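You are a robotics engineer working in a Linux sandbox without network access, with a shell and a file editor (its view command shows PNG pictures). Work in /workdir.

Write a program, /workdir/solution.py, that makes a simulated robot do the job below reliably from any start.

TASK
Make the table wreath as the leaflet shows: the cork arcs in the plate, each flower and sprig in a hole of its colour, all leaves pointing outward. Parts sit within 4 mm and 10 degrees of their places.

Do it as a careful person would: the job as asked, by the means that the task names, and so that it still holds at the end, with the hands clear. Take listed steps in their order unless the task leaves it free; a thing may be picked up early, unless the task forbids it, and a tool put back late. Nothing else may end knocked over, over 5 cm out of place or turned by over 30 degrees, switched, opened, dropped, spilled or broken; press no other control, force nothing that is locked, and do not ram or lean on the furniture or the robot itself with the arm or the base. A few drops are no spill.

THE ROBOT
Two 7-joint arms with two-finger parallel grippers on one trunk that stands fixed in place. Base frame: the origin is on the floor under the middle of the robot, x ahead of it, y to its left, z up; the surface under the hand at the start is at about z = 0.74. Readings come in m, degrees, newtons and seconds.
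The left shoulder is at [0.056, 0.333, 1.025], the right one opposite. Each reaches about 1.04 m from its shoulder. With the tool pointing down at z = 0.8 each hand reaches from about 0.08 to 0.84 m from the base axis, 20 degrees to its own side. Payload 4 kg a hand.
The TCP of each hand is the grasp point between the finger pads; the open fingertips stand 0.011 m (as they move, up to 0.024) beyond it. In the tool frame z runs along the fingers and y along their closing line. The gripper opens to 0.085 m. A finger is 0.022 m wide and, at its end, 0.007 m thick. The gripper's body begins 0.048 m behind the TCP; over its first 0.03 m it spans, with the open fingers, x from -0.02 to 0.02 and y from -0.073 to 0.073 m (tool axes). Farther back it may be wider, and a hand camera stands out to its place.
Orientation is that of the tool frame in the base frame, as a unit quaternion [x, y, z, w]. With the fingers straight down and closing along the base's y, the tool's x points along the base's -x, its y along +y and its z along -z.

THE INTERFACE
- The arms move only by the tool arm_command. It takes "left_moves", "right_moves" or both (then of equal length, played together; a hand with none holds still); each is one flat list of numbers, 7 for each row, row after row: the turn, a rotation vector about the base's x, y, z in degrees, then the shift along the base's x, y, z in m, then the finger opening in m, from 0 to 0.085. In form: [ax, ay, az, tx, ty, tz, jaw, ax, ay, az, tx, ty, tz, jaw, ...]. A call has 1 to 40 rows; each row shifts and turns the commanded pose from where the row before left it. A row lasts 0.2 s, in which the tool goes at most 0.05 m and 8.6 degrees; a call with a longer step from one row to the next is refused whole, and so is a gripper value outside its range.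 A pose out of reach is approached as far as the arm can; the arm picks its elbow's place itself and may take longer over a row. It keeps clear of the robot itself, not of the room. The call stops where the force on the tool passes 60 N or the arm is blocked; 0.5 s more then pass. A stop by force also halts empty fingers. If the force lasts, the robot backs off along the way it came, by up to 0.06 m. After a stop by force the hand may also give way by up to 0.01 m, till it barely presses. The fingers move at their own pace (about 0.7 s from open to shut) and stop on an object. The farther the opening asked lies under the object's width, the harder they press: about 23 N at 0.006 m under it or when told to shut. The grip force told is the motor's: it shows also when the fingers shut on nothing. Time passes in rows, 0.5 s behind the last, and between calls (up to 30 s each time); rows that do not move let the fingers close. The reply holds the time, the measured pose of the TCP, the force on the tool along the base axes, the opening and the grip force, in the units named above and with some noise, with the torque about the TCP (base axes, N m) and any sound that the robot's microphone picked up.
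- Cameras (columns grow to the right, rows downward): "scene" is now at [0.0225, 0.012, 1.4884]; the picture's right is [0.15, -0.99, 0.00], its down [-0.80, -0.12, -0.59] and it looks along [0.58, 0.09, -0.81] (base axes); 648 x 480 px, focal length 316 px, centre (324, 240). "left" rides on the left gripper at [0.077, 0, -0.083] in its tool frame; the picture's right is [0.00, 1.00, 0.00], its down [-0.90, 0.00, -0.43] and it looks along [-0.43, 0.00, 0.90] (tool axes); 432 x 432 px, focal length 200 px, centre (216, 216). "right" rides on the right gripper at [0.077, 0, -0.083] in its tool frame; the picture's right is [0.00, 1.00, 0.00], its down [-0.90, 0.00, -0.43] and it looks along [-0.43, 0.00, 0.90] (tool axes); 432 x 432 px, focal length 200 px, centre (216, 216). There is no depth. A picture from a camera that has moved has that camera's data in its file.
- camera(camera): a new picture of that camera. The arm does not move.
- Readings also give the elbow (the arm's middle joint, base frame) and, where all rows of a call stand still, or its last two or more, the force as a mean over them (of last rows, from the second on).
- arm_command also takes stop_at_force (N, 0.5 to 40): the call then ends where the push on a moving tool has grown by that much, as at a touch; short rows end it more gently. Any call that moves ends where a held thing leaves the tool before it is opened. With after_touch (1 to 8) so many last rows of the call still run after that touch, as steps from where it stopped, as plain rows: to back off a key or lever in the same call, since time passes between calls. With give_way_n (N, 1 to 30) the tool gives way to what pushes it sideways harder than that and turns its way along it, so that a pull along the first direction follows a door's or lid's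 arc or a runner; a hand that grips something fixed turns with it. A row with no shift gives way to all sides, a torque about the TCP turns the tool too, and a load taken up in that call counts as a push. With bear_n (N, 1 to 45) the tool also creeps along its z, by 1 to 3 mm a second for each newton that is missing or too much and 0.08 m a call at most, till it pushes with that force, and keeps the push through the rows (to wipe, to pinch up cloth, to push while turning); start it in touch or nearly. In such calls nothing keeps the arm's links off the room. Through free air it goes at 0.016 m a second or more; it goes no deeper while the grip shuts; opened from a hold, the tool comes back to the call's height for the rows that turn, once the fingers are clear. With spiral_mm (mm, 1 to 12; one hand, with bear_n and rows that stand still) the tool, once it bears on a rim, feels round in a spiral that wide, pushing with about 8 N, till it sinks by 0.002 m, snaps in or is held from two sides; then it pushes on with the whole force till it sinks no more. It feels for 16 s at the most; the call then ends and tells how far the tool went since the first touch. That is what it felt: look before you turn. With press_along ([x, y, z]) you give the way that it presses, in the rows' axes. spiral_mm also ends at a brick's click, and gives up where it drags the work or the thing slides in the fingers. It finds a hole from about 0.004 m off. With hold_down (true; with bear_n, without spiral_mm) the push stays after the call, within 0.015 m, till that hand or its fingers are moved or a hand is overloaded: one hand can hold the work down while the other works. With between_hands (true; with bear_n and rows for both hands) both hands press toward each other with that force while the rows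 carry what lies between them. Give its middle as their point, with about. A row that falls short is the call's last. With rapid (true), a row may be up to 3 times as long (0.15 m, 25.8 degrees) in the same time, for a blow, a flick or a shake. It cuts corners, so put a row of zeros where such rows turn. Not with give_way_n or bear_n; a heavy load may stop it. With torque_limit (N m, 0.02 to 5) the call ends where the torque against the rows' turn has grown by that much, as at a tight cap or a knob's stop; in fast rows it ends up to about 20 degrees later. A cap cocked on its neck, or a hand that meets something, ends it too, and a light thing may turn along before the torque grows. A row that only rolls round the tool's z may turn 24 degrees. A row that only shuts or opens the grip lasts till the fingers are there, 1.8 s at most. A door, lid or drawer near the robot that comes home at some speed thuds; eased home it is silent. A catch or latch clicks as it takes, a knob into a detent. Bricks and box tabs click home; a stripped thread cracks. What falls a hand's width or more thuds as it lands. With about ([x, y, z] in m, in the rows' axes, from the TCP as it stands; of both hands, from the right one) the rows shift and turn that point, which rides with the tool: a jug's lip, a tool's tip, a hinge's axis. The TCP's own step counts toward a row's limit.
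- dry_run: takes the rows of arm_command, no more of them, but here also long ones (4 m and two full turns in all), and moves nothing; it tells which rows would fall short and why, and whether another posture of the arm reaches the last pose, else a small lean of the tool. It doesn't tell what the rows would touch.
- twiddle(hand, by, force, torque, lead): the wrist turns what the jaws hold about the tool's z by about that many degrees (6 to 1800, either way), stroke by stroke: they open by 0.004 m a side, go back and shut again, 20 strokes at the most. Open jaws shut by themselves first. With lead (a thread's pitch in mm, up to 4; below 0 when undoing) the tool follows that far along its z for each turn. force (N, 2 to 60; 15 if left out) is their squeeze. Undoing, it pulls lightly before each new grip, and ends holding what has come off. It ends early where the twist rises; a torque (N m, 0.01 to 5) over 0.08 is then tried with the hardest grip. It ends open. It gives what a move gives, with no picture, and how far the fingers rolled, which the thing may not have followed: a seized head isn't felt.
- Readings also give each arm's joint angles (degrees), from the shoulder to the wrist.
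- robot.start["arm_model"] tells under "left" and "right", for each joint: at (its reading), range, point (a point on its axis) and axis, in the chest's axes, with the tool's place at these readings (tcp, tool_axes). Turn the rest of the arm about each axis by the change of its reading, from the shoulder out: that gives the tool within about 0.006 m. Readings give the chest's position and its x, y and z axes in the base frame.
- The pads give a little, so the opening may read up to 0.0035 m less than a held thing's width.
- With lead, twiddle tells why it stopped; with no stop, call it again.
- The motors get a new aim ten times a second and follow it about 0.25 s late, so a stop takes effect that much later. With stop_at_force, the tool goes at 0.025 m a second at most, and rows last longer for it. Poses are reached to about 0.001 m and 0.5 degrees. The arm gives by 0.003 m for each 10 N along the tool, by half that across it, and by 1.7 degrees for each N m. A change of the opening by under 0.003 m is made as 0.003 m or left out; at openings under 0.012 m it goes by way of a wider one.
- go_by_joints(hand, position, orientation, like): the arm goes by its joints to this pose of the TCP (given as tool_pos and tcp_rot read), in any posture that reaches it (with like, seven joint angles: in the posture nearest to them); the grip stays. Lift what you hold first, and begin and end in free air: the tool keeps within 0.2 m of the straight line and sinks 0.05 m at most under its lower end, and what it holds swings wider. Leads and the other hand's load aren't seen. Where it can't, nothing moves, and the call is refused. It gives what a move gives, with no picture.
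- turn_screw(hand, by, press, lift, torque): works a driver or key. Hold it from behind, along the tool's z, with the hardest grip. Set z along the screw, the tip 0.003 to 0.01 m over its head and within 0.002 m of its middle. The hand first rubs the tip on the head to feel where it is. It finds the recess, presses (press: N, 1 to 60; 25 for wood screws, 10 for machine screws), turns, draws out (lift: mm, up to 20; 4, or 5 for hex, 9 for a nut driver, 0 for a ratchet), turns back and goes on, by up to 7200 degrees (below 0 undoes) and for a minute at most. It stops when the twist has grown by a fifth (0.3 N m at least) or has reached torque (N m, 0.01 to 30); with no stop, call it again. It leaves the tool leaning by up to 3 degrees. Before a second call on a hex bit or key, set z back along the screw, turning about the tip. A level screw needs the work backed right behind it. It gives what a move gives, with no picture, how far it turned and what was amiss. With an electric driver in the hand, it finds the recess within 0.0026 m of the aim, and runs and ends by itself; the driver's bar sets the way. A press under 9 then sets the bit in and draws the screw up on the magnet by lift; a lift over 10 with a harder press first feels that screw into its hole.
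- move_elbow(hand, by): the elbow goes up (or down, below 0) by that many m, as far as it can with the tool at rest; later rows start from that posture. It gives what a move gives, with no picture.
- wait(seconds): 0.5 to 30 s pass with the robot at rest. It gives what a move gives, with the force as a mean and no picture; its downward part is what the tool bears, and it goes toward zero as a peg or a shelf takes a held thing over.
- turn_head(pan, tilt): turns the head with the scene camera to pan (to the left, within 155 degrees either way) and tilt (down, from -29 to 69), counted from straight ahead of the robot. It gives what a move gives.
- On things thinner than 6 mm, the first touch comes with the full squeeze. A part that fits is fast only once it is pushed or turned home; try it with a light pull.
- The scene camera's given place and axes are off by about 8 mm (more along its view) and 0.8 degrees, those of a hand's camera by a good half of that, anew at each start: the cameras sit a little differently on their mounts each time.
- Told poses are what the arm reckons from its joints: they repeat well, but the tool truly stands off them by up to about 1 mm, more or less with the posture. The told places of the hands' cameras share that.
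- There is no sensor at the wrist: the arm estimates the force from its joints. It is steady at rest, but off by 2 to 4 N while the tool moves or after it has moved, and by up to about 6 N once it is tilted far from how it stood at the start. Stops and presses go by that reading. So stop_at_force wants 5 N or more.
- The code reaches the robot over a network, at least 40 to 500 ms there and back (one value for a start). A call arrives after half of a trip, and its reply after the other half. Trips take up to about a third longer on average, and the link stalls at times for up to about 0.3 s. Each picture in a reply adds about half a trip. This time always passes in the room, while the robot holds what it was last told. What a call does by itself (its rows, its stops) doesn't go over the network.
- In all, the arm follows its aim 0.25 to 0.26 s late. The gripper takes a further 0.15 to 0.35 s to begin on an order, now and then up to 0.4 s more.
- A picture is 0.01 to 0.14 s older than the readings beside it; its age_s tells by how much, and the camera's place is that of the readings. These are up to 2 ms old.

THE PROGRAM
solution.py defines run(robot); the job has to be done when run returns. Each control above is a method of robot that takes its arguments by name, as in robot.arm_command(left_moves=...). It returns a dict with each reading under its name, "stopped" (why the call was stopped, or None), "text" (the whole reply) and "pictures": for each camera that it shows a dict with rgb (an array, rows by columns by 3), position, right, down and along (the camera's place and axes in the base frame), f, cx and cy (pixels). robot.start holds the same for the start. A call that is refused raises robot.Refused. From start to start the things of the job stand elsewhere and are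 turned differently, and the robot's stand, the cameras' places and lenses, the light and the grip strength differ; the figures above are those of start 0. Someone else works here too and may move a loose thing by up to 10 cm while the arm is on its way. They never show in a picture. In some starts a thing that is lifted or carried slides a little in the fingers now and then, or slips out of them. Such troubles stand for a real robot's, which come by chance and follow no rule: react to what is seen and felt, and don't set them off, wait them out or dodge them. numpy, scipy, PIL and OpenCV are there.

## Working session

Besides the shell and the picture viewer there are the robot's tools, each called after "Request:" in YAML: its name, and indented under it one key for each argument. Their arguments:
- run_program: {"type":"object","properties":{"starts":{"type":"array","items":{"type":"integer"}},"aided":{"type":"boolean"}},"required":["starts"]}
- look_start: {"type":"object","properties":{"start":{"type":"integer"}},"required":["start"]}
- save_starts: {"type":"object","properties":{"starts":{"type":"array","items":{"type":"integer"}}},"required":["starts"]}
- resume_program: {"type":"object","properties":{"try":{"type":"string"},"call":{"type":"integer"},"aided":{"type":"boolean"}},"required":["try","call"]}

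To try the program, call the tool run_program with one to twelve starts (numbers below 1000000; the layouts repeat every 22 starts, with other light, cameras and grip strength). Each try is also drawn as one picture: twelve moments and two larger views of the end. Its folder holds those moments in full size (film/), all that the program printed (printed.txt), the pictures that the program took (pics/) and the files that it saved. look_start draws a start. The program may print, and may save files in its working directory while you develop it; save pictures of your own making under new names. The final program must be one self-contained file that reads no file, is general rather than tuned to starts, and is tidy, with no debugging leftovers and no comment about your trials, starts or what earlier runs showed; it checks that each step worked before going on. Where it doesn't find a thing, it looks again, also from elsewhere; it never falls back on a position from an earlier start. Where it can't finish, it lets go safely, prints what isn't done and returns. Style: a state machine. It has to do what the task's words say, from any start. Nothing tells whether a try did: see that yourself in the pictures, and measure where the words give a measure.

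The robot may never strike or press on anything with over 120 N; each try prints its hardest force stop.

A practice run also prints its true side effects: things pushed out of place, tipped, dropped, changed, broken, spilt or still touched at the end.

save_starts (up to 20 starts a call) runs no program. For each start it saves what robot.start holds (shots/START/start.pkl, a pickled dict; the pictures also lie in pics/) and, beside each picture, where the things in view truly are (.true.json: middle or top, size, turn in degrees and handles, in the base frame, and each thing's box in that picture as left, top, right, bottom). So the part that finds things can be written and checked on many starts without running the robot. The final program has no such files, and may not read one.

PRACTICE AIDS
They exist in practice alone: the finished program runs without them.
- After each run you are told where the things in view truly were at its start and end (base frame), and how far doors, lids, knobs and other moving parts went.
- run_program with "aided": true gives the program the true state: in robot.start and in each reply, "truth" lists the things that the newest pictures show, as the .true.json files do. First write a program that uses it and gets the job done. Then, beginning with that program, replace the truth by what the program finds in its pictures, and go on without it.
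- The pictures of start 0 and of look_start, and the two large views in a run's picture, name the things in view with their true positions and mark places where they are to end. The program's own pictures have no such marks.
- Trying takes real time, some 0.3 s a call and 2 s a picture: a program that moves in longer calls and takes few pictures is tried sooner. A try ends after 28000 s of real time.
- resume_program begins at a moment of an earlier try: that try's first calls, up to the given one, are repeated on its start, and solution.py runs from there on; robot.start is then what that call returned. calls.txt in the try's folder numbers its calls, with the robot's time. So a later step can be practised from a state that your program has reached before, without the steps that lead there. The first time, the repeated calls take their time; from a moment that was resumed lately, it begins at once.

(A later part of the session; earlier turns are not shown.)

```bash
cd /workdir; cat src/f_parts.py src/f_world.py
```

```text
# ---------------------------------------------------------------- sprigs, roses and buttercups

def circle_of_balls(count, radius, z, size, phase=0.0):
    return [(*(radius * heading(phase + 360.0 * k / count))[:2], z, size) for k in range(count)]


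def stem_balls(collar):
    return ([(0, 0, 1.5, 1.6)] + [(0, 0, z, 2.9) for z in np.arange(3.4, collar, 2.0)]
            + circle_of_balls(8, 4.1, collar + 2, 2.0))


def leaf_balls():
    half = np.array([(3, 0), (3.5, 7), (7, 13.5), (13, 19), (20, 22), (27, 22.5), (35, 21), (42, 18.5), (39, 10.5),
                     (47, 6.5), (55.5, 0)], float)
    outline = np.concatenate([half, half[-2::-1] * (1, -1)])
    sheet = np.zeros((60 * 4, 50 * 4), np.uint8)
    cv2.fillPoly(sheet, [np.round((outline + (0, 25))[:, ::-1] * 4).astype(np.int32)], 1)
    depth = cv2.distanceTransform(sheet, cv2.DIST_L2, 5) / 4
    rim = max(cv2.findContours((depth > 1.1).astype(np.uint8), cv2.RETR_LIST, cv2.CHAIN_APPROX_NONE)[0], key=len)
    inner = [(x, y) for x in range(22, 240, 18) for y in range(10, 200, 18) if depth[x, y] > 3.5]
    places = np.concatenate([rim[::8, 0, ::-1], inner]) / 4 - (0, 25)
    return [(x, y, 22 + 0.137 * (x - 5), 1.3) for x, y in places]


def head_balls(profile):
    return [ball for radius, z, size in profile
            for ball in circle_of_balls(max(1, int(7.5 * radius / size)), radius, z, size, 7.0 * z)]


class Kind:
    """A kind of part: a green stem with a coloured crown, made up of balls (x, y, z, radius)."""

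    def __init__(self, name, hole, colour, green, crown, middle, width):
        self.name, self.hole, self.colour = name, hole, colour
        self.balls = np.array(green + crown) * MM
        self.green = np.arange(len(self.balls)) < len(green)
        self.leafy = self.balls[:, 0].max() > 0.03
        self.middle, self.width = middle * MM * Z, width * MM
        self.on_leaf = self.green & (self.balls[:, 3] < 1.4 * MM)
        areas = [(self.green & ~self.on_leaf, 200 if self.leafy else 350), (self.on_leaf, 1700), (~self.green, 400)]
        self.areas = sum(area * group / max(group.sum(), 1) for group, area in areas)


SPRIG = Kind("sprig", "green", "white", stem_balls(18.5) + [(0, 0, z, 3.9) for z in (24.5, 27, 29.5)] + leaf_balls(),
             circle_of_balls(3, 5.2, 42.6, 4.4, 180) + circle_of_balls(3, 5.2, 35.3, 4.4), 39.0, 17.8)
ROSE = Kind("rose", "pink", "pink", stem_balls(19.5),
            head_balls([(0, 36, 13), (8, 30.5, 7), (13, 36.5, 6.5), (15, 42, 4.8), (7, 45, 5)]), 38.0, 39.2)
BUTTERCUP = Kind("buttercup", "yellow", "yellow", stem_balls(19.5),
                 head_balls([(0, 36, 13), (8, 30.5, 7), (12, 36, 6.5), (10.5, 43, 5)]), 36.5, 36.3)
KINDS = (SPRIG, ROSE, BUTTERCUP)


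class Part(namedtuple("Part", "kind pose")):
    @property
    def middle(self):
        return apply(self.pose, self.kind.middle)

    @property
    def balls(self):
        return moved_balls(self.pose, self.kind.balls)

    @property
    def centre(self):
        return self.balls[:, :3].mean(0)

    @property
    def tilt(self):
        return angle_between(self.pose[:3, 2], Z)


def solid(mask):
    """The mask without its cracks and small holes."""
    mask = cv2.morphologyEx(mask.astype(np.uint8), cv2.MORPH_CLOSE, np.ones((3, 3), np.uint8))
    _, labels, stats, _ = cv2.connectedComponentsWithStats(1 - mask, connectivity=4)
    return (mask > 0) | (stats[:, cv2.CC_STAT_AREA] < 150)[labels]


def signed_distance(mask):
    mask = mask.astype(np.uint8)
    return cv2.distanceTransform(1 - mask, cv2.DIST_L2, 5) - cv2.distanceTransform(mask, cv2.DIST_L2, 5) + mask - 0.5


class Silhouette:
    """What one view shows of the two colours of a part near a place, at twice the picture's resolution."""

    ZOOM = 2

    def __init__(self, view, kind, near, carrier=np.eye(4), weight=1.0):
        pixel, depth = view.project(apply(carrier, near))
        self.view, self.kind, self.weight = view, kind, weight * min(1.0, 0.16 / depth)
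        self.camera = inverse(carrier) @ view.pose
        reach = int(min(200, (0.085 if kind.leafy else 0.065) * view.f / depth))
        corner = np.round(pixel).astype(int) - reach
        size = self.ZOOM * 2 * reach
        self.f, self.centre = self.ZOOM * view.f, self.ZOOM * (view.centre - corner)
        zoom = np.array([[self.ZOOM, 0, -self.ZOOM * corner[0]], [0, self.ZOOM, -self.ZOOM * corner[1]]], float)
        blocked = cv2.warpAffine(view.blocked, zoom, (size, size), borderValue=1) > 0
        shown = {colour: solid(cv2.warpAffine(view.scores[colour], zoom, (size, size), borderValue=-9) > 0)
                 for colour in ("green", "pink", "yellow", kind.colour)}
        cover = blocked | np.logical_or.reduce(list(shown.values()))
        if not kind.leafy:
            light = cv2.warpAffine(view.rgb[..., 0], zoom, (size, size))
            cover |= light < 0.5 * cv2.morphologyEx(light, cv2.MORPH_CLOSE, np.ones((1 + reach // 3,) * 2))
        self.stray = signed_distance(cv2.morphologyEx(cover.astype(np.uint8), cv2.MORPH_CLOSE, np.ones((5, 5))))
        self.slope = np.dstack([cv2.Sobel(self.stray, cv2.CV_32F, *order, ksize=5) / 128 for order in ((1, 0), (0, 1))])
        own = [shown["green"], shown[kind.colour]]
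        self.support = [cv2.GaussianBlur(mask - np.float32(self.stray > 0), (0, 0), 1.5) for mask in own]
        self.outlines = []
        for mask in own:
            rows, columns = np.nonzero((signed_distance(mask) == -0.5) & (self.stray > -1.5))
            points = np.column_stack([columns, rows])[::3].astype(np.float32)
            self.outlines.append(points + 0.5 * unit(sample(self.slope, points)) if len(points) else points)

    def project(self, points):
        local = (points - self.camera[:3, 3]) @ self.camera[:3, :3]
        local[..., 2] = np.maximum(local[..., 2], 0.01)
        return self.centre + self.f * local[..., :2] / local[..., 2:], local

    def agreement(self, points, chosen):
        """For the chosen balls at these places: 1 on their own colour, -1 on the background, else 0."""
        pixels, green = self.project(points)[0], self.kind.green[chosen]
        values = np.empty(pixels.shape[:-1], np.float32)
        for image, group in zip(self.support, (green, ~green)):
            values[..., group] = sample(image, pixels[..., group, :])
        return values

    def overlap(self, points, visible):
        """For green and crown, the areas (mm^2) that the balls cover: in all, of their colour, of the background."""
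        pixels, local = self.project(points)
        radii = self.kind.balls[:, 3] * self.f / local[:, 2]
        areas = []
        for image, group in zip(self.support, (self.kind.green, ~self.kind.green)):
            drawn = np.zeros(image.shape, np.uint8)
            for (u, v), radius in zip(np.clip(pixels, -1e3, 3e3)[group & visible], radii[group & visible]):
                cv2.circle(drawn, (int(8 * u), int(8 * v)), int(8 * radius), 1, -1, shift=3)
            if (group & visible & self.kind.on_leaf).sum() > 3:
                gap = np.ones((1 + 2 * int(1.6 * radii[self.kind.on_leaf].max()),) * 2)
                drawn = cv2.morphologyEx(drawn, cv2.MORPH_CLOSE, gap)
            values = image[drawn > 0]
            areas.append([len(values), values[values > 0].sum(), -values[values < 0].sum()])
        return np.array(areas) * (local[:, 2].mean() / self.f / MM) ** 2

    def misfit(self, points, pivot, visible):
        """By how far balls and outlines miss each other (m), and the slopes of that for a shift and a turn."""
        pixels, local = self.project(points)
        scale = local[:, 2] / self.f
        radii = self.kind.balls[:, 3] / scale
        strays = sample(self.stray, pixels, -99.0) + radii - 0.7
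        balls = [np.flatnonzero((strays > 0) & visible)]
        misses, normals = [strays[balls[0]]], [sample(self.slope, pixels)[balls[0]]]
        for outline, group in zip(self.outlines, (self.kind.green, ~self.kind.green)):
            members = np.flatnonzero(group)
            apart = np.hypot(*(pixels[members].T[:, None] - outline.T[..., None])) - radii[members]
            nearest = members[apart.argmin(1)]
            gap = apart.min(1)
            near = gap * scale[nearest] < 7 * MM
            balls.append(nearest[near])
            misses.append(gap[near])
            normals.append(unit(pixels[nearest] - outline)[near])
        balls, misses, normals = (np.concatenate(items) for items in (balls, misses, normals))
        deeper = -(normals * local[balls, :2]).sum(1) / local[balls, 2]
        pushes = np.column_stack([normals, deeper]) @ self.camera[:3, :3].T
        sharp = self.kind.green[balls] | self.kind.leafy
        twists = np.cross(points[balls] - pivot, pushes) * sharp[:, None]
        return misses * scale[balls], np.column_stack([pushes, twists]), self.weight * np.where(sharp, 1.0, 0.4)


Fit = namedtuple("Fit", "pose score seen missed green_area")


class Fitter:
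    """Finds the pose of a part from silhouettes.  `bench` hides and bears a part that is not held."""

    def __init__(self, silhouettes, bench=None):
        self.silhouettes, self.kind, self.bench = silhouettes, silhouettes[0].kind, bench

    def visible(self, silhouette, points):
        return ~self.bench.hides(points, silhouette.view.eye) if self.bench else np.ones(points.shape[:-1], bool)

    def likelihood(self, poses, points, radii):
        """A bonus for standing upright, less a penalty for floating or for sinking into the table."""
        if not self.bench:
            return 0.0
        bottoms = points[..., 2] - radii
        sunk = np.maximum(TABLE - 3 * MM - bottoms.min(-1), 0)
        afloat = np.maximum((bottoms - self.bench.height(points)).min(-1) - 6 * MM, 0)
        return 25.0 * (poses[..., 2, 2] > np.cos(np.radians(8))) - 15 * sunk / MM - 5 * afloat / MM

    def glance(self, poses):
        """Rough scores for many poses."""
        kind = self.kind
        chosen = np.arange(0, len(kind.balls), 3 if len(poses) > 500 else 1)
        points = kind.balls[chosen, :3] @ poses[:, :3, :3].transpose(0, 2, 1) + poses[:, None, :3, 3]
        score = 0
        for silhouette in self.silhouettes:
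            values = silhouette.agreement(points, chosen) * self.visible(silhouette, points)
            facing = np.abs((unit(silhouette.camera[:3, 3] - poses[:, :3, 3]) * poses[:, :3, 2]).sum(1, keepdims=True))
            shown = np.where(kind.on_leaf[chosen], np.maximum(facing, 0.15), np.sqrt(1.1 - facing ** 2))
            score = score + (values * np.where(kind.green[chosen], shown, 1)) @ kind.areas[chosen]
        return score * len(kind.balls) / len(chosen) / len(self.silhouettes) + self.likelihood(
            poses, points, kind.balls[chosen, 3])

    def judge(self, T):
        points = apply(T, self.kind.balls[:, :3])
        areas = np.average([s.overlap(points, self.visible(s, points)) for s in self.silhouettes], 0,
                           [s.weight ** 2 for s in self.silhouettes])
        total, seen, missed = areas.sum(0)
        score = (areas[:, 1] - areas[:, 2]) @ ((1, 1.5) if self.kind.leafy else (2, 0.5))
        return Fit(T, score + self.likelihood(T, points, self.kind.balls[:, 3]), seen / max(total, 1),
                   missed / max(total, 1), areas[0, 1])

    def refine(self, T):
        for tolerance in np.maximum(np.geomspace(3 * MM, 0.3 * MM, 15), 0.5 * MM):
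            points, pivot = apply(T, self.kind.balls[:, :3]), apply(T, self.kind.middle)
            terms = [s.misfit(points, pivot, self.visible(s, points)) for s in self.silhouettes]
            misses, slopes, weights = (np.concatenate(items) for items in zip(*terms))
            weights = weights / (1 + (misses / tolerance) ** 2)
            damping = np.diag([0.3] * 3 + [0.3 * 0.02 ** 2] * 3)
            step = -np.linalg.solve(slopes.T * weights @ slopes + damping, slopes.T @ (weights * misses))
            spin = Rotation.from_rotvec(step[3:]).as_matrix()
            T = pose(pivot + step[:3] + spin @ (T[:3, 3] - pivot), spin @ T[:3, :3])
        return T

    def best(self, guesses, tries=4):
        """Refines the most likely of the guesses that differ from each other, and keeps the best."""
        guesses = np.asarray(guesses)
        score = self.glance(guesses)
        marks = guesses @ np.array([[0, 0, 0, 1], [0.05 * self.kind.leafy, 0, 0.03, 1]]).T
        refined = []
        while len(refined) < tries and np.isfinite(score.max()):
            k = score.argmax()
            refined.append(self.refine(guesses[k]))
            score[np.abs(marks - marks[k]).max((1, 2)) < 0.016] = -np.inf
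        return max(map(self.judge, refined), key=lambda fit: fit.score)


def all_turns(kind):
    """Orientations that leave none that the kind of part can have far away."""
    k = np.arange(160) + 0.5
    ups = heading(137.508 * k) * np.sqrt(1 - (1 - k / 80) ** 2)[:, None] + np.outer(1 - k / 80, Z)
    spins = [turn(Z, angle) for angle in range(0, 360, 18 if kind.leafy else 360)]
    return np.array([frame(up, np.cross(up, (0.6, 0.7, 0.1))) @ spin for up in [Z, *ups] for spin in spins])


TURNS = {kind: all_turns(kind) for kind in KINDS}


def poses_about(kind, middle, turns):
    poses = np.tile(np.eye(4), (len(turns), 1, 1))
    poses[:, :3, :3], poses[:, :3, 3] = turns, middle - turns @ kind.middle
    return poses


def crown_evidence(view, kind):
    """A picture that is near 1 in the middle of patches of the crown's colour and size."""
    blur = 0.3 * kind.width * view.f / (view.eye[2] - TABLE)
    mask = np.float32(view.scores[kind.colour] > 0)
    evidence = cv2.GaussianBlur(mask, (0, 0), blur)
    if not kind.leafy:
        return np.clip(1.3 * evidence, 0, 1)
    green = cv2.GaussianBlur(np.float32(view.scores["green"] > 0), (0, 0), 3 * blur)
    return np.clip(2.5 * (evidence - 1.2 * cv2.GaussianBlur(mask, (0, 0), 3.5 * blur)), 0, 1) * np.clip(30 * green, 0, 1)


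def find_crowns(views, kind, xs, ys, least=0.45):
    """The places over that stretch of the table where the views agree on a crown, the surest first."""
    images = [crown_evidence(view, kind) for view in views]
    grids = np.array([level_grid(xs, ys, z) for z in TABLE + np.arange(0.008, 0.066, 0.005)])
    means, counts = np.array([mosaic(views, images, grid) for grid in grids]).transpose(1, 0, 2, 3)
    score = means * np.minimum(counts, 1) * np.where(counts < 2, 0.6, 1)
    crowns = []
    while score.max() > least and len(crowns) < 30:
        peak = grids.reshape(-1, 3)[score.argmax()]
        around = length((grids[0] - peak)[..., :2])
        weights = np.maximum(score - 0.85 * score.max(), 0) * (around < 0.5 * kind.width)
        crowns.append((grids * weights[..., None]).sum((0, 1, 2)) / weights.sum())
        score[:, around < 0.85 * kind.width] = 0
    return crowns


def silhouettes_of(views, kind, crown):
    """Silhouettes from the views that show a crown at that place best."""
    margin = 0.015 * np.array([X, -X, Y, -Y])
    views = [view for view in views if view.sees(crown + margin).sum() >= 2]
    views.sort(key=lambda view: length(view.eye - crown) / view.sees(crown + 3 * margin).mean().clip(0.3))
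    return [Silhouette(view, kind, crown) for view in views[:4]]


def levelled(kind, T):
    """A flower's pose, spun about its stem so that its y axis is level."""
    return T if kind.leafy else pose(T[:3, 3], frame(T[:3, 2], np.cross(Z, T[:3, 2]) + 1e-6 * Y))


def find_parts(views, kind, bench, xs, ys):
    """All parts of a kind that the views show over that stretch of the table, the surest first."""
    fits = []
    for crown in find_crowns(views, kind, xs, ys):
        silhouettes = silhouettes_of(views, kind, crown)
        if silhouettes and not bench.is_planted(kind, crown):
            fits.append(Fitter(silhouettes, bench).best(poses_about(kind, crown, TURNS[kind])))
            print("  fit", kind.name, crown.round(3), np.round(fits[-1][1:], 2), round(Part(kind, fits[-1].pose).tilt))  # DEV
    parts = []
    for fit in sorted(fits, key=lambda fit: fit.missed - fit.seen):
        part = Part(kind, levelled(kind, fit.pose))
        twin = any(length(part.middle - known.middle) < 0.7 * kind.width or length(part.centre - known.centre) < 0.012
                   for known in parts)
        if fit.seen > 0.3 and fit.missed < 0.8 * fit.seen and not twin and not bench.is_planted(kind, part.middle):
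            parts.append(part)
    return parts


def slipped_poses(kind, T, grip):
    """Poses, in the tool frame, that a part at T may have after sliding about the point `grip`."""
    spins = [pose(axes=turn(Z, angle)) for angle in ((-40, -20, 0, 20, 40) if kind.leafy else (0,))]
    return [pose(grip + dx * X + dz * Z, turn(Y, swing)) @ pose(-grip) @ T @ spin for spin in spins
            for swing in (0, -12, 12, -25, 25, -45, 45, -70, 70) for dx in (0, -0.006, 0.006) for dz in (0, 0.006)]


def picture_shift(before, after, points):
    """How far (m) a held thing at these points of the later view has moved between two views of its hand."""
    pixels, depths = after.project(points)
    mask = np.zeros_like(after.blocked)
    cv2.fillConvexPoly(mask, cv2.convexHull(pixels.astype(np.int32)), 1)
    coloured = np.logical_or.reduce([before.scores[colour] > 0 for colour in ("green", "white", "pink", "yellow")])
    rows, columns = np.nonzero((mask > 0) & (before.blocked == 0) & coloured)
    if len(rows) < 60:
        return np.inf
    old, new = (np.log(view.rgb + 15) for view in (before, after))
    old, new = (image - cv2.GaussianBlur(image, (0, 0), 5) for image in (old, new))
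    shifts = np.array(list(itertools.product(range(-9, 10), repeat=2)))
    patch = unit(old[rows, columns].ravel())
    match = np.array([patch @ unit(new[(rows + down) % len(new), (columns + right) % new.shape[1]].ravel())
                      for down, right in shifts])
    print("  shift", shifts[match.argmax()], match.max().round(2), match[len(match) // 2].round(2))  # DEV
    return length(shifts[match.argmax()]) * depths.mean() / after.f if match.max() > 0.4 else np.inf

# ---------------------------------------------------------------- what is known about the table

HOLE_DEPTH = 0.019


class Bench:
    """The things on the table, as last seen.  A hole is named by its quarter of the plate and its number on the arc."""

    def __init__(self):
        self.plate = None
        self.leaflet = np.zeros((0, 4))
        self.racks, self.loose_arcs, self.seated_arcs = [], [], {}
        self.loose_parts, self.planted = [], {}
        self.relief = None

    def slot(self, number):
        """The pose of an arc that sits in that quarter of the plate."""
        return self.plate @ flat_pose((0, 0, 0), 45 + 90 * number)

    def holes(self, kind):
        return [(slot, k) for slot in self.seated_arcs for k, colour in enumerate(HOLE_COLOURS) if colour == kind.hole]

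    def free_holes(self, kind):
        return [hole for hole in self.holes(kind) if hole not in self.planted]

    def mouth(self, hole):
        return apply(self.seated_arcs[hole[0]], HOLES[hole[1]])

    def seat(self, hole):
        """The pose of a part that is home in the hole, with its leaf outward."""
        return flat_pose(self.mouth(hole) - HOLE_DEPTH * Z, bearing(self.mouth(hole) - self.plate[:3, 3]))

    def is_planted(self, kind, crown):
        return any(part.kind is kind and length((part.middle - crown)[:2]) < 0.016 and crown[2] > CORK_TOP
                   for part in self.planted.values())

    def move_plate(self, plate):
        """Takes the plate's new pose, and moves what is in it along."""
        move = np.eye(4) if self.plate is None else plate @ inverse(self.plate)
        self.plate = plate
        self.seated_arcs = {slot: move @ arc for slot, arc in self.seated_arcs.items()}
        self.planted = {hole: Part(part.kind, move @ part.pose) for hole, part in self.planted.items()}
        self.draw_relief()

    def ring_offsets(self, views):
        """For the empty holes whose rings show: by how much they lie off their places."""
        offsets = {}
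        for kind in KINDS:
            for hole in self.free_holes(kind):
                mouth = self.mouth(hole)
                rings = [measure_ring(view, kind.hole, mouth) for view in views if view.sees(mouth)]
                rings = [ring for ring in rings if ring is not None]
                if rings:
                    offsets[hole] = np.median(rings, 0) - mouth
        return offsets

    def locate_plate(self, views):
        """Finds the plate by its outline, and its turn by the dividers or by the colours round the wreath."""
        guesses = [spot_plate(views)] + ([] if self.plate is None else [self.plate[:3, 3]])
        middles = [fit_plate_middle(views, guess) for guess in guesses if guess is not None]
        middle = next((middle for middle in middles if middle is not None), None)
        if middle is None:
            raise Setback("the plate is not to be seen")
        before = 0.0 if self.plate is None else bearing(self.plate[:3, 0])
        yaw = fit_plate_yaw(views, middle) if len(self.seated_arcs) < 3 else self.wreath_yaw(views, middle)
        if yaw is None:
            raise Setback("the plate's dividers are not to be seen")
        self.move_plate(flat_pose((*middle[:2], CORK_TOP), before + wrap(yaw - before, 90)))
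        offsets = self.ring_offsets(views) if len(self.seated_arcs) >= 3 else {}
        if len(offsets) >= 3:
            mouths = np.array([self.mouth(hole) for hole in offsets])
            self.move_plate(fit_flat_pose(mouths, mouths + np.array(list(offsets.values()))) @ self.plate)

    def wreath_yaw(self, views, middle):
        yaws, score = np.arange(0, 90, 0.5), 0
        for kind in (ROSE, BUTTERCUP):
            images = [cv2.GaussianBlur(np.float32(view.scores[kind.colour] > 0), (0, 0), 4) for view in views]
            local = np.array([apply(inverse(self.plate), self.planted[hole].middle if hole in self.planted
                                    else self.mouth(hole)) for hole in self.holes(kind)])
            places = np.array([apply(flat_pose((*middle[:2], CORK_TOP), yaw), local) for yaw in yaws])
            score = score + mosaic(views, images, places)[0].mean(1)
        return yaws[score.argmax()] if score.max() > 0.1 else None

    def locate_arcs(self, views):
        """The loose arcs that the views show."""
        arcs = []
        for view in views:
            for arc in find_arcs(view, TABLE + ARC_HEIGHT):
                if not any(same_arc(arc, known) for known in [*arcs, *self.seated_arcs.values()]):
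                    arcs.append(arc)
        return [arc if (refit := refit_arc(views, arc)) is None else refit for arc in arcs]

    def locate_parts(self, views, middle, half):
        """Replaces what is known of the loose parts within `half` of `middle` by what the views show."""
        xs, ys = (np.arange(middle[k] - half[k] - 0.012, middle[k] + half[k] + 0.012, 4 * MM) for k in (0, 1))
        found = [part for kind in KINDS for part in find_parts(views, kind, self, xs, ys)]
        kept = [part for part in self.loose_parts if (np.abs(part.middle - middle)[:2] > half).any()
                and all(length(part.middle - new.middle) > 0.018 for new in found)]
        self.loose_parts = kept + found

    def draw_relief(self):
        """Maps the heights of the hard things, millimetre by millimetre."""
        origin = np.array([SEARCH_X[0], SEARCH_Y[0]])
        self.relief = np.full(np.round(np.diff([SEARCH_X, SEARCH_Y])[:, 0] / MM).astype(int), TABLE, np.float32)
        bend = heading(np.linspace(-ARC_HALF_ANGLE, ARC_HALF_ANGLE, 16))
        arc = np.concatenate([ARC_OUTER * bend, ARC_INNER * bend[::-1]])
        shapes = [(apply(self.plate, PLATE_RADIUS * heading(np.arange(0, 360, 6.0))), PLATE_TOP)]
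        shapes += [(apply(rack.pose, np.append(rack.half, 0) * CORNERS[[0, 2, 6, 4]]), RACK_TOP) for rack in self.racks]
        shapes += [(apply(T, arc), T[2, 3]) for T in [*self.loose_arcs, *self.seated_arcs.values()]]
        for outline, top in shapes:
            cv2.fillPoly(self.relief, [np.round((outline[:, :2] - origin) / MM)[:, ::-1].astype(np.int32)], float(top))

    def height(self, points):
        cells = np.round((points[..., :2] - (SEARCH_X[0], SEARCH_Y[0])) / MM).astype(int)
        cells = np.clip(cells, 0, np.array(self.relief.shape) - 1)
        return self.relief[cells[..., 0], cells[..., 1]]

    def hides(self, points, eye):
        """Whether a hard thing stands between the points and the eye."""
        rays = (eye - points) / (eye - points)[..., 2:]
        hidden = np.zeros(points.shape[:-1], bool)
        for z in (TABLE + 0.012, TABLE + 0.023, CORK_TOP - MM):
            hidden |= (points[..., 2] < z) & (self.height(points + rays * (z - points[..., 2:])) > z)
        return hidden

    def obstacles(self, near, but=None):
        """Balls for all that stands near a place, but for one part or arc."""
        span = np.sinh(np.linspace(-2, 2, 91)) * 0.042
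        tops = level_grid(near[0] + span, near[1] + span, 0.0).reshape(-1, 3)
        tops[:, 2] = self.height(tops)
        if any(arc is but for arc in self.loose_arcs):
            local = apply(inverse(but), tops)
            within = np.abs(length(local[:, :2]) - ARC_MIDDLE[0]) < (ARC_OUTER - ARC_INNER) / 2 + 2 * MM
            tops = tops[~(within & (local[:, 0] > 0.9 * np.abs(local[:, 1])))]
        balls = [np.pad(tops[tops[:, 2] > TABLE + MM], ((0, 0), (0, 1))), self.leaflet]
        balls += [part.balls + (0, 0, 0, MM) for part in [*self.loose_parts, *self.planted.values()]
                  if part is not but and length(part.middle - near) < 0.2]
        return np.concatenate(balls)
```

```bash
cd /workdir; cat src/g_travel.py src/h_plan.py
```

```text
# ---------------------------------------------------------------- moving about over the table

FLIGHT = 0.078  # the height over the table above which nothing on it stands, bar the leaflet


def camera_pose(target, distance, azimuth, elevation, lift=10.0):
    """The tool pose whose camera sees the target from there, `lift` degrees above the picture's middle."""
    ray = heading(azimuth) * np.cos(np.radians(elevation)) - Z * np.sin(np.radians(elevation))
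    right = heading(azimuth + 90.0)
    axes = turn(right, -lift) @ np.stack([right, np.cross(ray, right), ray], 1)
    return pose(target - distance * ray, axes) @ inverse(CAMERA_MOUNT)


class Pilot:
    """Takes the hands from place to place, clear of the things on the table, the leaflet and each other."""

    def __init__(self, bench):
        self.bench = bench
        self.resting = set()

    def hazards(self, hand):
        other = hand.other
        return np.concatenate([self.bench.leaflet, moved_balls(other.tool, np.concatenate(
            [box_edges(other.boxes), other.load]))])

    @staticmethod
    def room(hand, T, hazards):
        """How much room a hand on its way has to spare at the pose T."""
        boxes, load = hand.boxes, moved_balls(T, hand.load)
        spare = min(headroom(T, boxes) - FLIGHT, clearance(T, boxes, hazards, 0.05) - 0.012)
        if len(load):
            gaps = cKDTree(hazards[:, :3]).query(load[:, :3])[0] - load[:, 3]
            spare = min(spare, (load[:, 2] - load[:, 3]).min() - TABLE - FLIGHT, gaps.min() - 0.025)
        return spare

    def travel(self, hand, q, detours=3):
        self.resting.discard(hand.name)
        hazards = self.hazards(hand)
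        way = np.linspace(hand.joints, q, 17)
        tools = hand.arm.forward(way)[0]
        spare = np.array([self.room(hand, T, hazards) for T in tools])
        worst = spare.argmin()
        if spare[worst] > min(0, spare[0], spare[-1]) - 4 * MM:
            return hand.swing(q)
        ways_out = unit([Z, Z - X, Z + hand.side * Y, hand.side * Y, -X])
        aside = np.array([shifted(tools[worst], far * out) for far in (0.04, 0.08, 0.13, 0.2) for out in ways_out])
        for T, via, strain in zip(aside, *hand.arm.refine(aside, np.tile(way[worst], (len(aside), 1)), relax=False)):
            if detours and np.isfinite(strain) and self.room(hand, T, hazards) > 0.02:
                self.travel(hand, via, detours - 1)
                return self.travel(hand, q, detours - 1)
        raise Setback(f"no clear way for the {hand.name} hand")

    def options(self, hand, targets, costs):
        """The targets that the hand can go to, cheapest first, as (number, posture)."""
        q, strain = hand.arm.solve(targets)
        total = strain + np.abs(q - hand.joints).max(1) / 120 + costs
        hazards = self.hazards(hand)
        return ((k, q[k]) for k in np.argsort(total)
                if np.isfinite(total[k]) and self.room(hand, targets[k], hazards) >= 0)

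    def go(self, hand, targets, costs=0.0):
        """Goes to the easiest of the targets and tells which one that was."""
        for k, q in itertools.islice(self.options(hand, np.array(targets), costs), 4):
            try:
                self.travel(hand, q)
                return k
            except Setback as setback:
                print("trying another way:", setback)
        raise Setback(f"the {hand.name} hand can't get there")

    def rise(self, hand, back=0.0):
        """Draws a hand back along its fingers, and then straight up till it and its load are over all things."""
        T = hand.tool @ pose(-back * Z)
        load = moved_balls(T, hand.load)
        lowest = min([headroom(T, hand.boxes), *(load[:, 2] - load[:, 3] - TABLE)])
        if back or lowest < FLIGHT:
            hand.line(T, shifted(T, max(FLIGHT + 4 * MM - lowest, 0) * Z), step=0.02)

    def rest(self, hand):
        """Takes a hand out of the way, to its own side."""
        if hand.name not in self.resting:
            self.go(hand, [pose((0.34, hand.side * 0.5, 1.0), turn(Z, yaw) @ DOWN) for yaw in range(0, 360, 30)])
            self.resting.add(hand.name)

    def aim_camera(self, hand, target, distance, elevation, azimuth_cost, lift=10.0):
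        """Turns the hand's camera on the target, and tells the azimuth that it looks along."""
        if hand.jaw < OPEN and not len(hand.load):
            hand.grip(OPEN)
        choices = [(azimuth, elevation + more, distance * farther,
                    azimuth_cost(azimuth) + abs(more) / 8 + 6 * (farther - 1))
                   for azimuth in range(-180, 180, 20) for more in (0, -14, 14) for farther in (1, 1.25)]
        targets = [camera_pose(target, far, azimuth, high, lift) for azimuth, high, far, _ in choices]
        k = self.go(hand, targets, np.array([choice[3] for choice in choices]))
        return choices[k][0]

    def look(self, hand):
        view = hand.rig.look(hand.name)
        view.blank(self.bench.leaflet)
        return view

    def look_along(self, hand, target, distance, elevation, azimuth):
        self.aim_camera(hand, target, distance, elevation, lambda a: abs(wrap(a - azimuth)) / 12, lift=14.0)
        return hand.rig.look(hand.name)

    def look_round(self, hand, target, distance, elevation, count=2):
        """Views of the target from sides that lie well apart."""
        views, taken = [], []
        for _ in range(count):
            taken.append(self.aim_camera(hand, target, distance, elevation,
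                                         lambda a: sum(max(0, 95 - abs(wrap(a - b))) / 6 for b in taken)))
            views.append(self.look(hand))
        return views

# ---------------------------------------------------------------- choosing grasps

# `tool` is the tool's pose in the thing's frame; `width` is the opening read in the grip, `wide` the one before it.
Grasp = namedtuple("Grasp", "family tool width wide lean cost")
Held = namedtuple("Held", "hand kind grasp pose")  # `pose` is the thing's pose in the tool frame; an arc has no kind
Move = namedtuple("Move", "hand grasp target posture")

HOVER = 0.05  # of a stem's tip over its hole
HANDOVER_COST = 4.0


def make_grasp(family, point, depth, approach, closing, width, spare, lean, cost):
    """The grasp whose fingertips reach `depth` beyond the point."""
    tool = pose(point + (depth - tip_reach(width)) * unit(approach), frame(approach, closing))
    return Grasp(family, tool, width, width + spare, lean, cost)


def part_grasps(kind):
    """Grasps by the crown, which can plant a part, and by the leaf or the stem, which lead to a handover."""
    grasps = []
    for closing in heading(np.arange(0, 360, 30.0) + 15 * kind.leafy):
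        for lean in (0, -15, 15, -30, 30) + (() if kind.leafy else (-45, 45, -65, 65, -90, 90)):
            grasp = make_grasp("crown", kind.middle, (7.5 if kind.leafy else 9) * MM, turn(closing, lean) @ -Z, closing,
                               kind.width, 0.013, lean, (min(abs(lean), 45) / 28) ** 2)
            hides_hole = kind.leafy and grasp.tool[0, 0] > 0.5
            grasps.append(grasp._replace(cost=grasp.cost + 1.0 * hides_hole + 0.4 * kind.leafy * abs(closing[0])))
        for lean in (-78, 78, -95, 95, -120, 120, -150, 150, 180):
            point, depth = (6 * MM * Z, 4 * MM) if abs(lean) < 100 else (5 * MM * Z, (abs(lean) / 15 - 3) * MM)
            grasps.append(make_grasp("stem", point, depth, turn(closing, lean) @ -Z, closing, 5 * MM, 0.013, lean,
                                     0.5 + 1.5 * kind.leafy))
    blade = turn(Y, -7.8)
    for angle, side in itertools.product((0, -25, 25, -50, 50, -75, 75, -100, 100) if kind.leafy else (), (-1, 1)):
        grasps.append(make_grasp("leaf", np.array([31, 0, 25.6]) * MM, 6 * MM, blade @ -heading(angle),
                                 side * blade[:, 2], 3.5 * MM, 0.017, angle, 0.0))
    gripped = {"crown": ~kind.green | (length(kind.balls[:, :2]) < MM), "leaf": kind.on_leaf,
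               "stem": kind.balls[:, 2] < 0.019}
    return [grasp for grasp in grasps
            if clearance(grasp.tool, sweep(grasp), kind.balls[~gripped[grasp.family]]) > 0.5 * MM]


def arc_grasps():
    return [make_grasp("arc", ARC_MIDDLE[0] * heading(angle), (11 - abs(lean) / 8) * MM,
                       turn(heading(angle), lean) @ -Z, side * heading(angle), 0.0431, 0.014, lean,
                       (angle / 18) ** 2 + (lean / 20) ** 2)
            for angle in (0, -14, 14, -30, 30) for lean in (0, -15, 15, -30, 30) for side in (-1, 1)]


def sweep(grasp):
    return gripper_boxes(grasp.wide, grasp.width)


def arc_balls():
    bend = heading(np.linspace(-40, 40, 9))
    return np.array([(*(radius * way)[:2], -0.012, 0.013) for radius in (0.083, 0.105) for way in bend])


def drawn_back(T, by):
    return T @ pose(-by * Z)


def above(T, boxes):
    """Where a hand waits before it comes down to T."""
    near = drawn_back(T, 0.035)
    return shifted(near, max(FLIGHT + 0.012 - headroom(near, boxes), 0) * Z)


def tightness(gap, least, ample):
    return np.inf if gap < least else 4 * max(0.0, 1 - gap / ample) ** 2


GRASPS = {kind: part_grasps(kind) for kind in KINDS}
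ARC_GRASPS = arc_grasps()


class Planner:
    """Chooses hands, grasps and holes by what the arms reach with ease and the fingers have room for."""

    def __init__(self, rig, bench, pilot):
        self.hands, self.bench, self.pilot = list(rig.hands.values()), bench, pilot
        self.tables, self.failed = {}, []

    @property
    def station(self):
        """The place beside the plate over which parts are handed over and looked at."""
        x, y = self.bench.plate[:2, 3]
        return np.array([np.clip(x, 0.46, 0.53), y - np.copysign(0.17, y), TABLE + 0.15])

    def hand_for(self, place):
        return max(self.hands, key=lambda hand: hand.side * (place[1] - self.bench.plate[1, 3] / 3))

    def access(self, thing, grasps, obstacles, least):
        """For each grasp of a thing on the table, how hard it is for the fingers to get there."""
        costs = np.full(len(grasps), np.inf)
        for k, grasp in enumerate(grasps):
            T, boxes = thing @ grasp.tool, sweep(grasp)
            slant = angle_between(T[:3, 2], -Z)
            if slant < 58 and headroom(T, boxes) > 1.2 * MM:
                gap = min(clearance(drawn_back(T, back), boxes, obstacles, 6 * MM) for back in (0, 0.017, 0.035))
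                shifts_and_spins = (difference(T, tried) for tried in self.failed)
                tried = sum(length(shift) < 0.012 and length(spin) < 25 for shift, spin in shifts_and_spins)
                costs[k] = (tightness(gap, least, 6 * MM) + tightness(headroom(T, boxes), 0, 5 * MM)
                            + (slant / 35) ** 2 + 3 * tried)
        return costs

    def reach(self, hand, thing, grasps, costs):
        """Adds the arm's strain to the costs of the grasps, and gives the postures to wait in."""
        costs, postures = costs.copy(), np.zeros((len(grasps), 7))
        chosen = np.flatnonzero(np.isfinite(costs))
        if len(chosen):
            targets = np.array([thing @ grasps[k].tool for k in chosen])
            waits = np.array([above(T, sweep(grasps[k])) for T, k in zip(targets, chosen)])
            postures[chosen], strain = hand.arm.solve(waits)
            lower = hand.arm.refine(targets, postures[chosen], relax=False)[1]
            leaflet = np.array([clearance(T, sweep(grasps[k]), self.bench.leaflet) for T, k in zip(waits, chosen)])
            costs[chosen] += 0.6 * np.maximum(strain, lower) + np.where(leaflet > 0.008, 0, np.inf)
        return costs, postures

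    def choose(self, thing, grasps, access, sequel):
        """The best way to take a thing, given what each grasp leads to for each hand, and its cost."""
        best = (np.inf, None)
        for hand in self.hands:
            costs, postures = self.reach(hand, thing, grasps, access + sequel(hand))
            costs += np.abs(postures - hand.joints).max(1) / 400
            k = costs.argmin()
            if costs[k] < best[0]:
                best = (costs[k], Move(hand, grasps[k], thing @ grasps[k].tool, postures[k]))
        return best

    def seating_costs(self, hand, slot, tools):
        """How hard it is to set an arc into a quarter of the plate, for tool poses in the arc's frame."""
        targets = self.bench.slot(slot) @ np.asarray(tools)
        strain = hand.arm.solve([shifted(T, 0.075 * Z) for T in targets])[1]
        obstacles = self.bench.obstacles(apply(self.bench.slot(slot), ARC_MIDDLE))
        gaps = [clearance(T, gripper_boxes(0.053), obstacles) for T in targets]
        return 0.6 * strain + np.array([tightness(gap, 0.0, 4 * MM) for gap in gaps])

    def arc_move(self, arcs, slots, least):
        """The best of these arcs to fetch next, the quarter for it, and the way to take it."""
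        tools, own = [grasp.tool for grasp in ARC_GRASPS], np.array([grasp.cost for grasp in ARC_GRASPS])
        seating = {hand: np.array([self.seating_costs(hand, slot, tools) for slot in slots]) for hand in self.hands}
        plans = []
        for arc in arcs:
            access = self.access(arc, ARC_GRASPS, self.bench.obstacles(apply(arc, ARC_MIDDLE), but=arc), least)
            plans.append(self.choose(arc, ARC_GRASPS, access + own, lambda hand: seating[hand].min(0)) + (arc,))
        cost, move, arc = min(plans, key=lambda plan: plan[0])
        print("  arc plan", [round(plan[0], 1) for plan in plans])  # DEV
        if move is None:
            raise Setback("no way to take an arc")
        return arc, slots[seating[move.hand][:, [grasp is move.grasp for grasp in ARC_GRASPS]].argmin()], move

    def planting_costs(self, hand, kind, hole, targets):
        """How hard these tool poses are for setting a part into the hole, with its neighbours in theirs."""
        bench = self.bench
        earlier = [Part(other, bench.seat(near)).balls for other in KINDS[:KINDS.index(kind) + 1]
                   for near in bench.holes(other) if near != hole]
        obstacles = np.concatenate([bench.obstacles(bench.mouth(hole), but=bench.planted.get(hole)), *earlier])
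        boxes = gripper_boxes(kind.width + 0.009, kind.width)
        costs = 0.6 * hand.arm.solve([shifted(T, (HOVER + HOLE_DEPTH) * Z) for T in targets])[1]
        for k in np.flatnonzero(np.isfinite(costs)):
            costs[k] += tightness(clearance(targets[k], boxes, obstacles, 8 * MM), MM, 8 * MM)
        return costs

    def planting_table(self, hand, kind, hole):
        """For each grasp, the cost of planting with it in that hole."""
        key = (hand.name, hole, *np.round(self.bench.mouth(hole) / 0.02))
        if key not in self.tables:
            grasps, costs = GRASPS[kind], np.full(len(GRASPS[kind]), np.inf)
            usable = [k for k, grasp in enumerate(grasps) if grasp.family == "crown" and abs(grasp.lean) <= 45]
            targets = [self.bench.seat(hole) @ grasps[k].tool for k in usable]
            costs[usable] = self.planting_costs(hand, kind, hole, targets)
            if not kind.leafy:
                leans = np.array([grasps[k].lean for k in usable])
                costs[usable] = [costs[usable][leans == lean].min() for lean in leans]
            self.tables[key] = costs + [grasp.cost for grasp in grasps]
        return self.tables[key]

    def courtesy(self, hand, kind):
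        """For each free hole, a cost that leaves to the other hand those that it reaches well."""
        holes = self.bench.free_holes(kind)
        others = np.array([min(self.planting_table(hand.other, kind, hole).min(), 5.0) for hole in holes])
        return dict(zip(holes, 0.6 * (others.max() - others)))

    def prospects(self, hand, kind):
        """For each grasp, the cost of getting from there to a planted part, with handovers where needed."""
        direct = {one: np.min([self.planting_table(one, kind, hole) + cost
                               for hole, cost in self.courtesy(one, kind).items()], 0) for one in self.hands}
        back_again = 2 * HANDOVER_COST + direct[hand].min()
        across = HANDOVER_COST + direct[hand.other].min()
        return np.array([min(cost, back_again + 1, across + 2 * HANDOVER_COST) if grasp.family == "crown"
                         else min(across, back_again) + grasp.cost for grasp, cost in zip(GRASPS[kind], direct[hand])])

    def part_move(self, part, least):
        grasps = GRASPS[part.kind]
        access = self.access(part.pose, grasps, self.bench.obstacles(part.middle, but=part), least)
        cost, move = self.choose(part.pose, grasps, access, lambda hand: self.prospects(hand, part.kind))
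        if move is None:
            raise Setback(f"no way to take the {part.kind.name}")
        print("  pick", move.hand.name, move.grasp.family, move.grasp.lean, round(cost, 1), "access", access[[g is move.grasp for g in grasps]].round(1), move.posture.round())  # DEV
        return move

    def adjusting_move(self, hole):
        """The way to take a planted part by its crown, so as to set it right."""
        part = self.bench.planted[hole]
        grasps = [grasp for grasp in GRASPS[part.kind] if grasp.family == "crown" and abs(grasp.lean) <= 30]
        access = self.access(part.pose, grasps, self.bench.obstacles(part.middle, but=part), -MM)
        targets = [self.bench.seat(hole) @ grasp.tool for grasp in grasps]
        move = self.choose(part.pose, grasps, access + [grasp.cost for grasp in grasps],
                           lambda hand: self.planting_costs(hand, part.kind, hole, targets))[1]
        if move is None:
            raise Setback(f"no way to set the {part.kind.name} right")
        return move

    def planting(self, held):
        """The hole for a held part and the part's pose in it, or None where this hold reaches none."""
        if held.grasp.family != "crown":
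            return None
        best = (8 + HANDOVER_COST, None)
        for hole, courtesy in self.courtesy(held.hand, held.kind).items():
            seats = [self.bench.seat(hole) @ pose(axes=turn(Z, yaw))
                     for yaw in range(0, 360, 360 if held.kind.leafy else 20)]
            costs = self.planting_costs(held.hand, held.kind, hole, [seat @ inverse(held.pose) for seat in seats])
            if costs.min() + courtesy < best[0]:
                best = (costs.min() + courtesy, (hole, seats[costs.argmin()]))
        return best[1]

    def handover(self, held):
        """The giver's posture at the station, and the way in which the other hand takes the part there."""
        giver, taker, grasps = held.hand, held.hand.other, GRASPS[held.kind]
        spun = held.pose if held.kind.leafy else pose(held.pose[:3, 3], frame(held.pose[:3, 2], Y))
        fingers = moved_balls(inverse(spun), box_edges(gripper_boxes(held.grasp.width + 0.008)))
        costs = self.prospects(taker, held.kind)
        for k in np.flatnonzero(np.isfinite(costs)):
            gap = min(clearance(drawn_back(grasps[k].tool, back), sweep(grasps[k]), fingers, 6 * MM)
                      for back in (0, 0.02, 0.045))
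            costs[k] += tightness(gap, 0.3 * MM, 6 * MM)
        takes = [k for k in np.argsort(costs)[:24] if costs[k] < costs.min() + 2 * HANDOVER_COST + 2]
        gives = []
        for aside, pitch, roll in itertools.product((-20, 10, 40), (0, 22, 45, 68), range(0, 360, 30)):
            axes = turn(Z, -giver.side * (90 - aside)) @ turn(Y, pitch) @ frame(X, Y) @ turn(Z, roll)
            middle = self.station + (0.04 if pitch < 30 else 0) * Z
            gives.append(pose(middle - axes @ apply(spun, held.kind.middle), axes))
        postures, strains = giver.arm.solve(gives)
        easy = unit([0.3, -taker.side, -1])
        pairs = [(0.6 * strains[g] + costs[k], g, k, gives[g] @ spun @ grasps[k].tool)
                 for g in np.flatnonzero(np.isfinite(strains)) for k in takes
                 if self.pilot.room(giver, gives[g], self.bench.leaflet) >= 0]
        pairs = sorted(pairs, key=lambda pair: pair[0] + (angle_between(pair[3][:3, 2], easy) / 35) ** 2)[:250]
        pairs = [pair for pair in pairs if headroom(pair[3], sweep(grasps[pair[2]])) > FLIGHT
                 and clearance(pair[3], sweep(grasps[pair[2]]), self.bench.leaflet) > 0.015]
        if pairs:
            waits, strains = taker.arm.solve([drawn_back(pair[3], 0.075) for pair in pairs])
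            strains = np.maximum(strains, taker.arm.refine(np.array([pair[3] for pair in pairs]), waits, False)[1])
            totals = 0.6 * strains + [pair[0] for pair in pairs]
            if np.isfinite(totals.min()):
                _, g, k, target = pairs[totals.argmin()]
                print("  handover", grasps[k].family, grasps[k].lean, totals.min().round(1), costs[k].round(1), postures[g].round(), waits[totals.argmin()].round())  # DEV
                return postures[g], spun, Move(taker, grasps[k], target, waits[totals.argmin()])
        raise Setback("no way to hand the part over")
```

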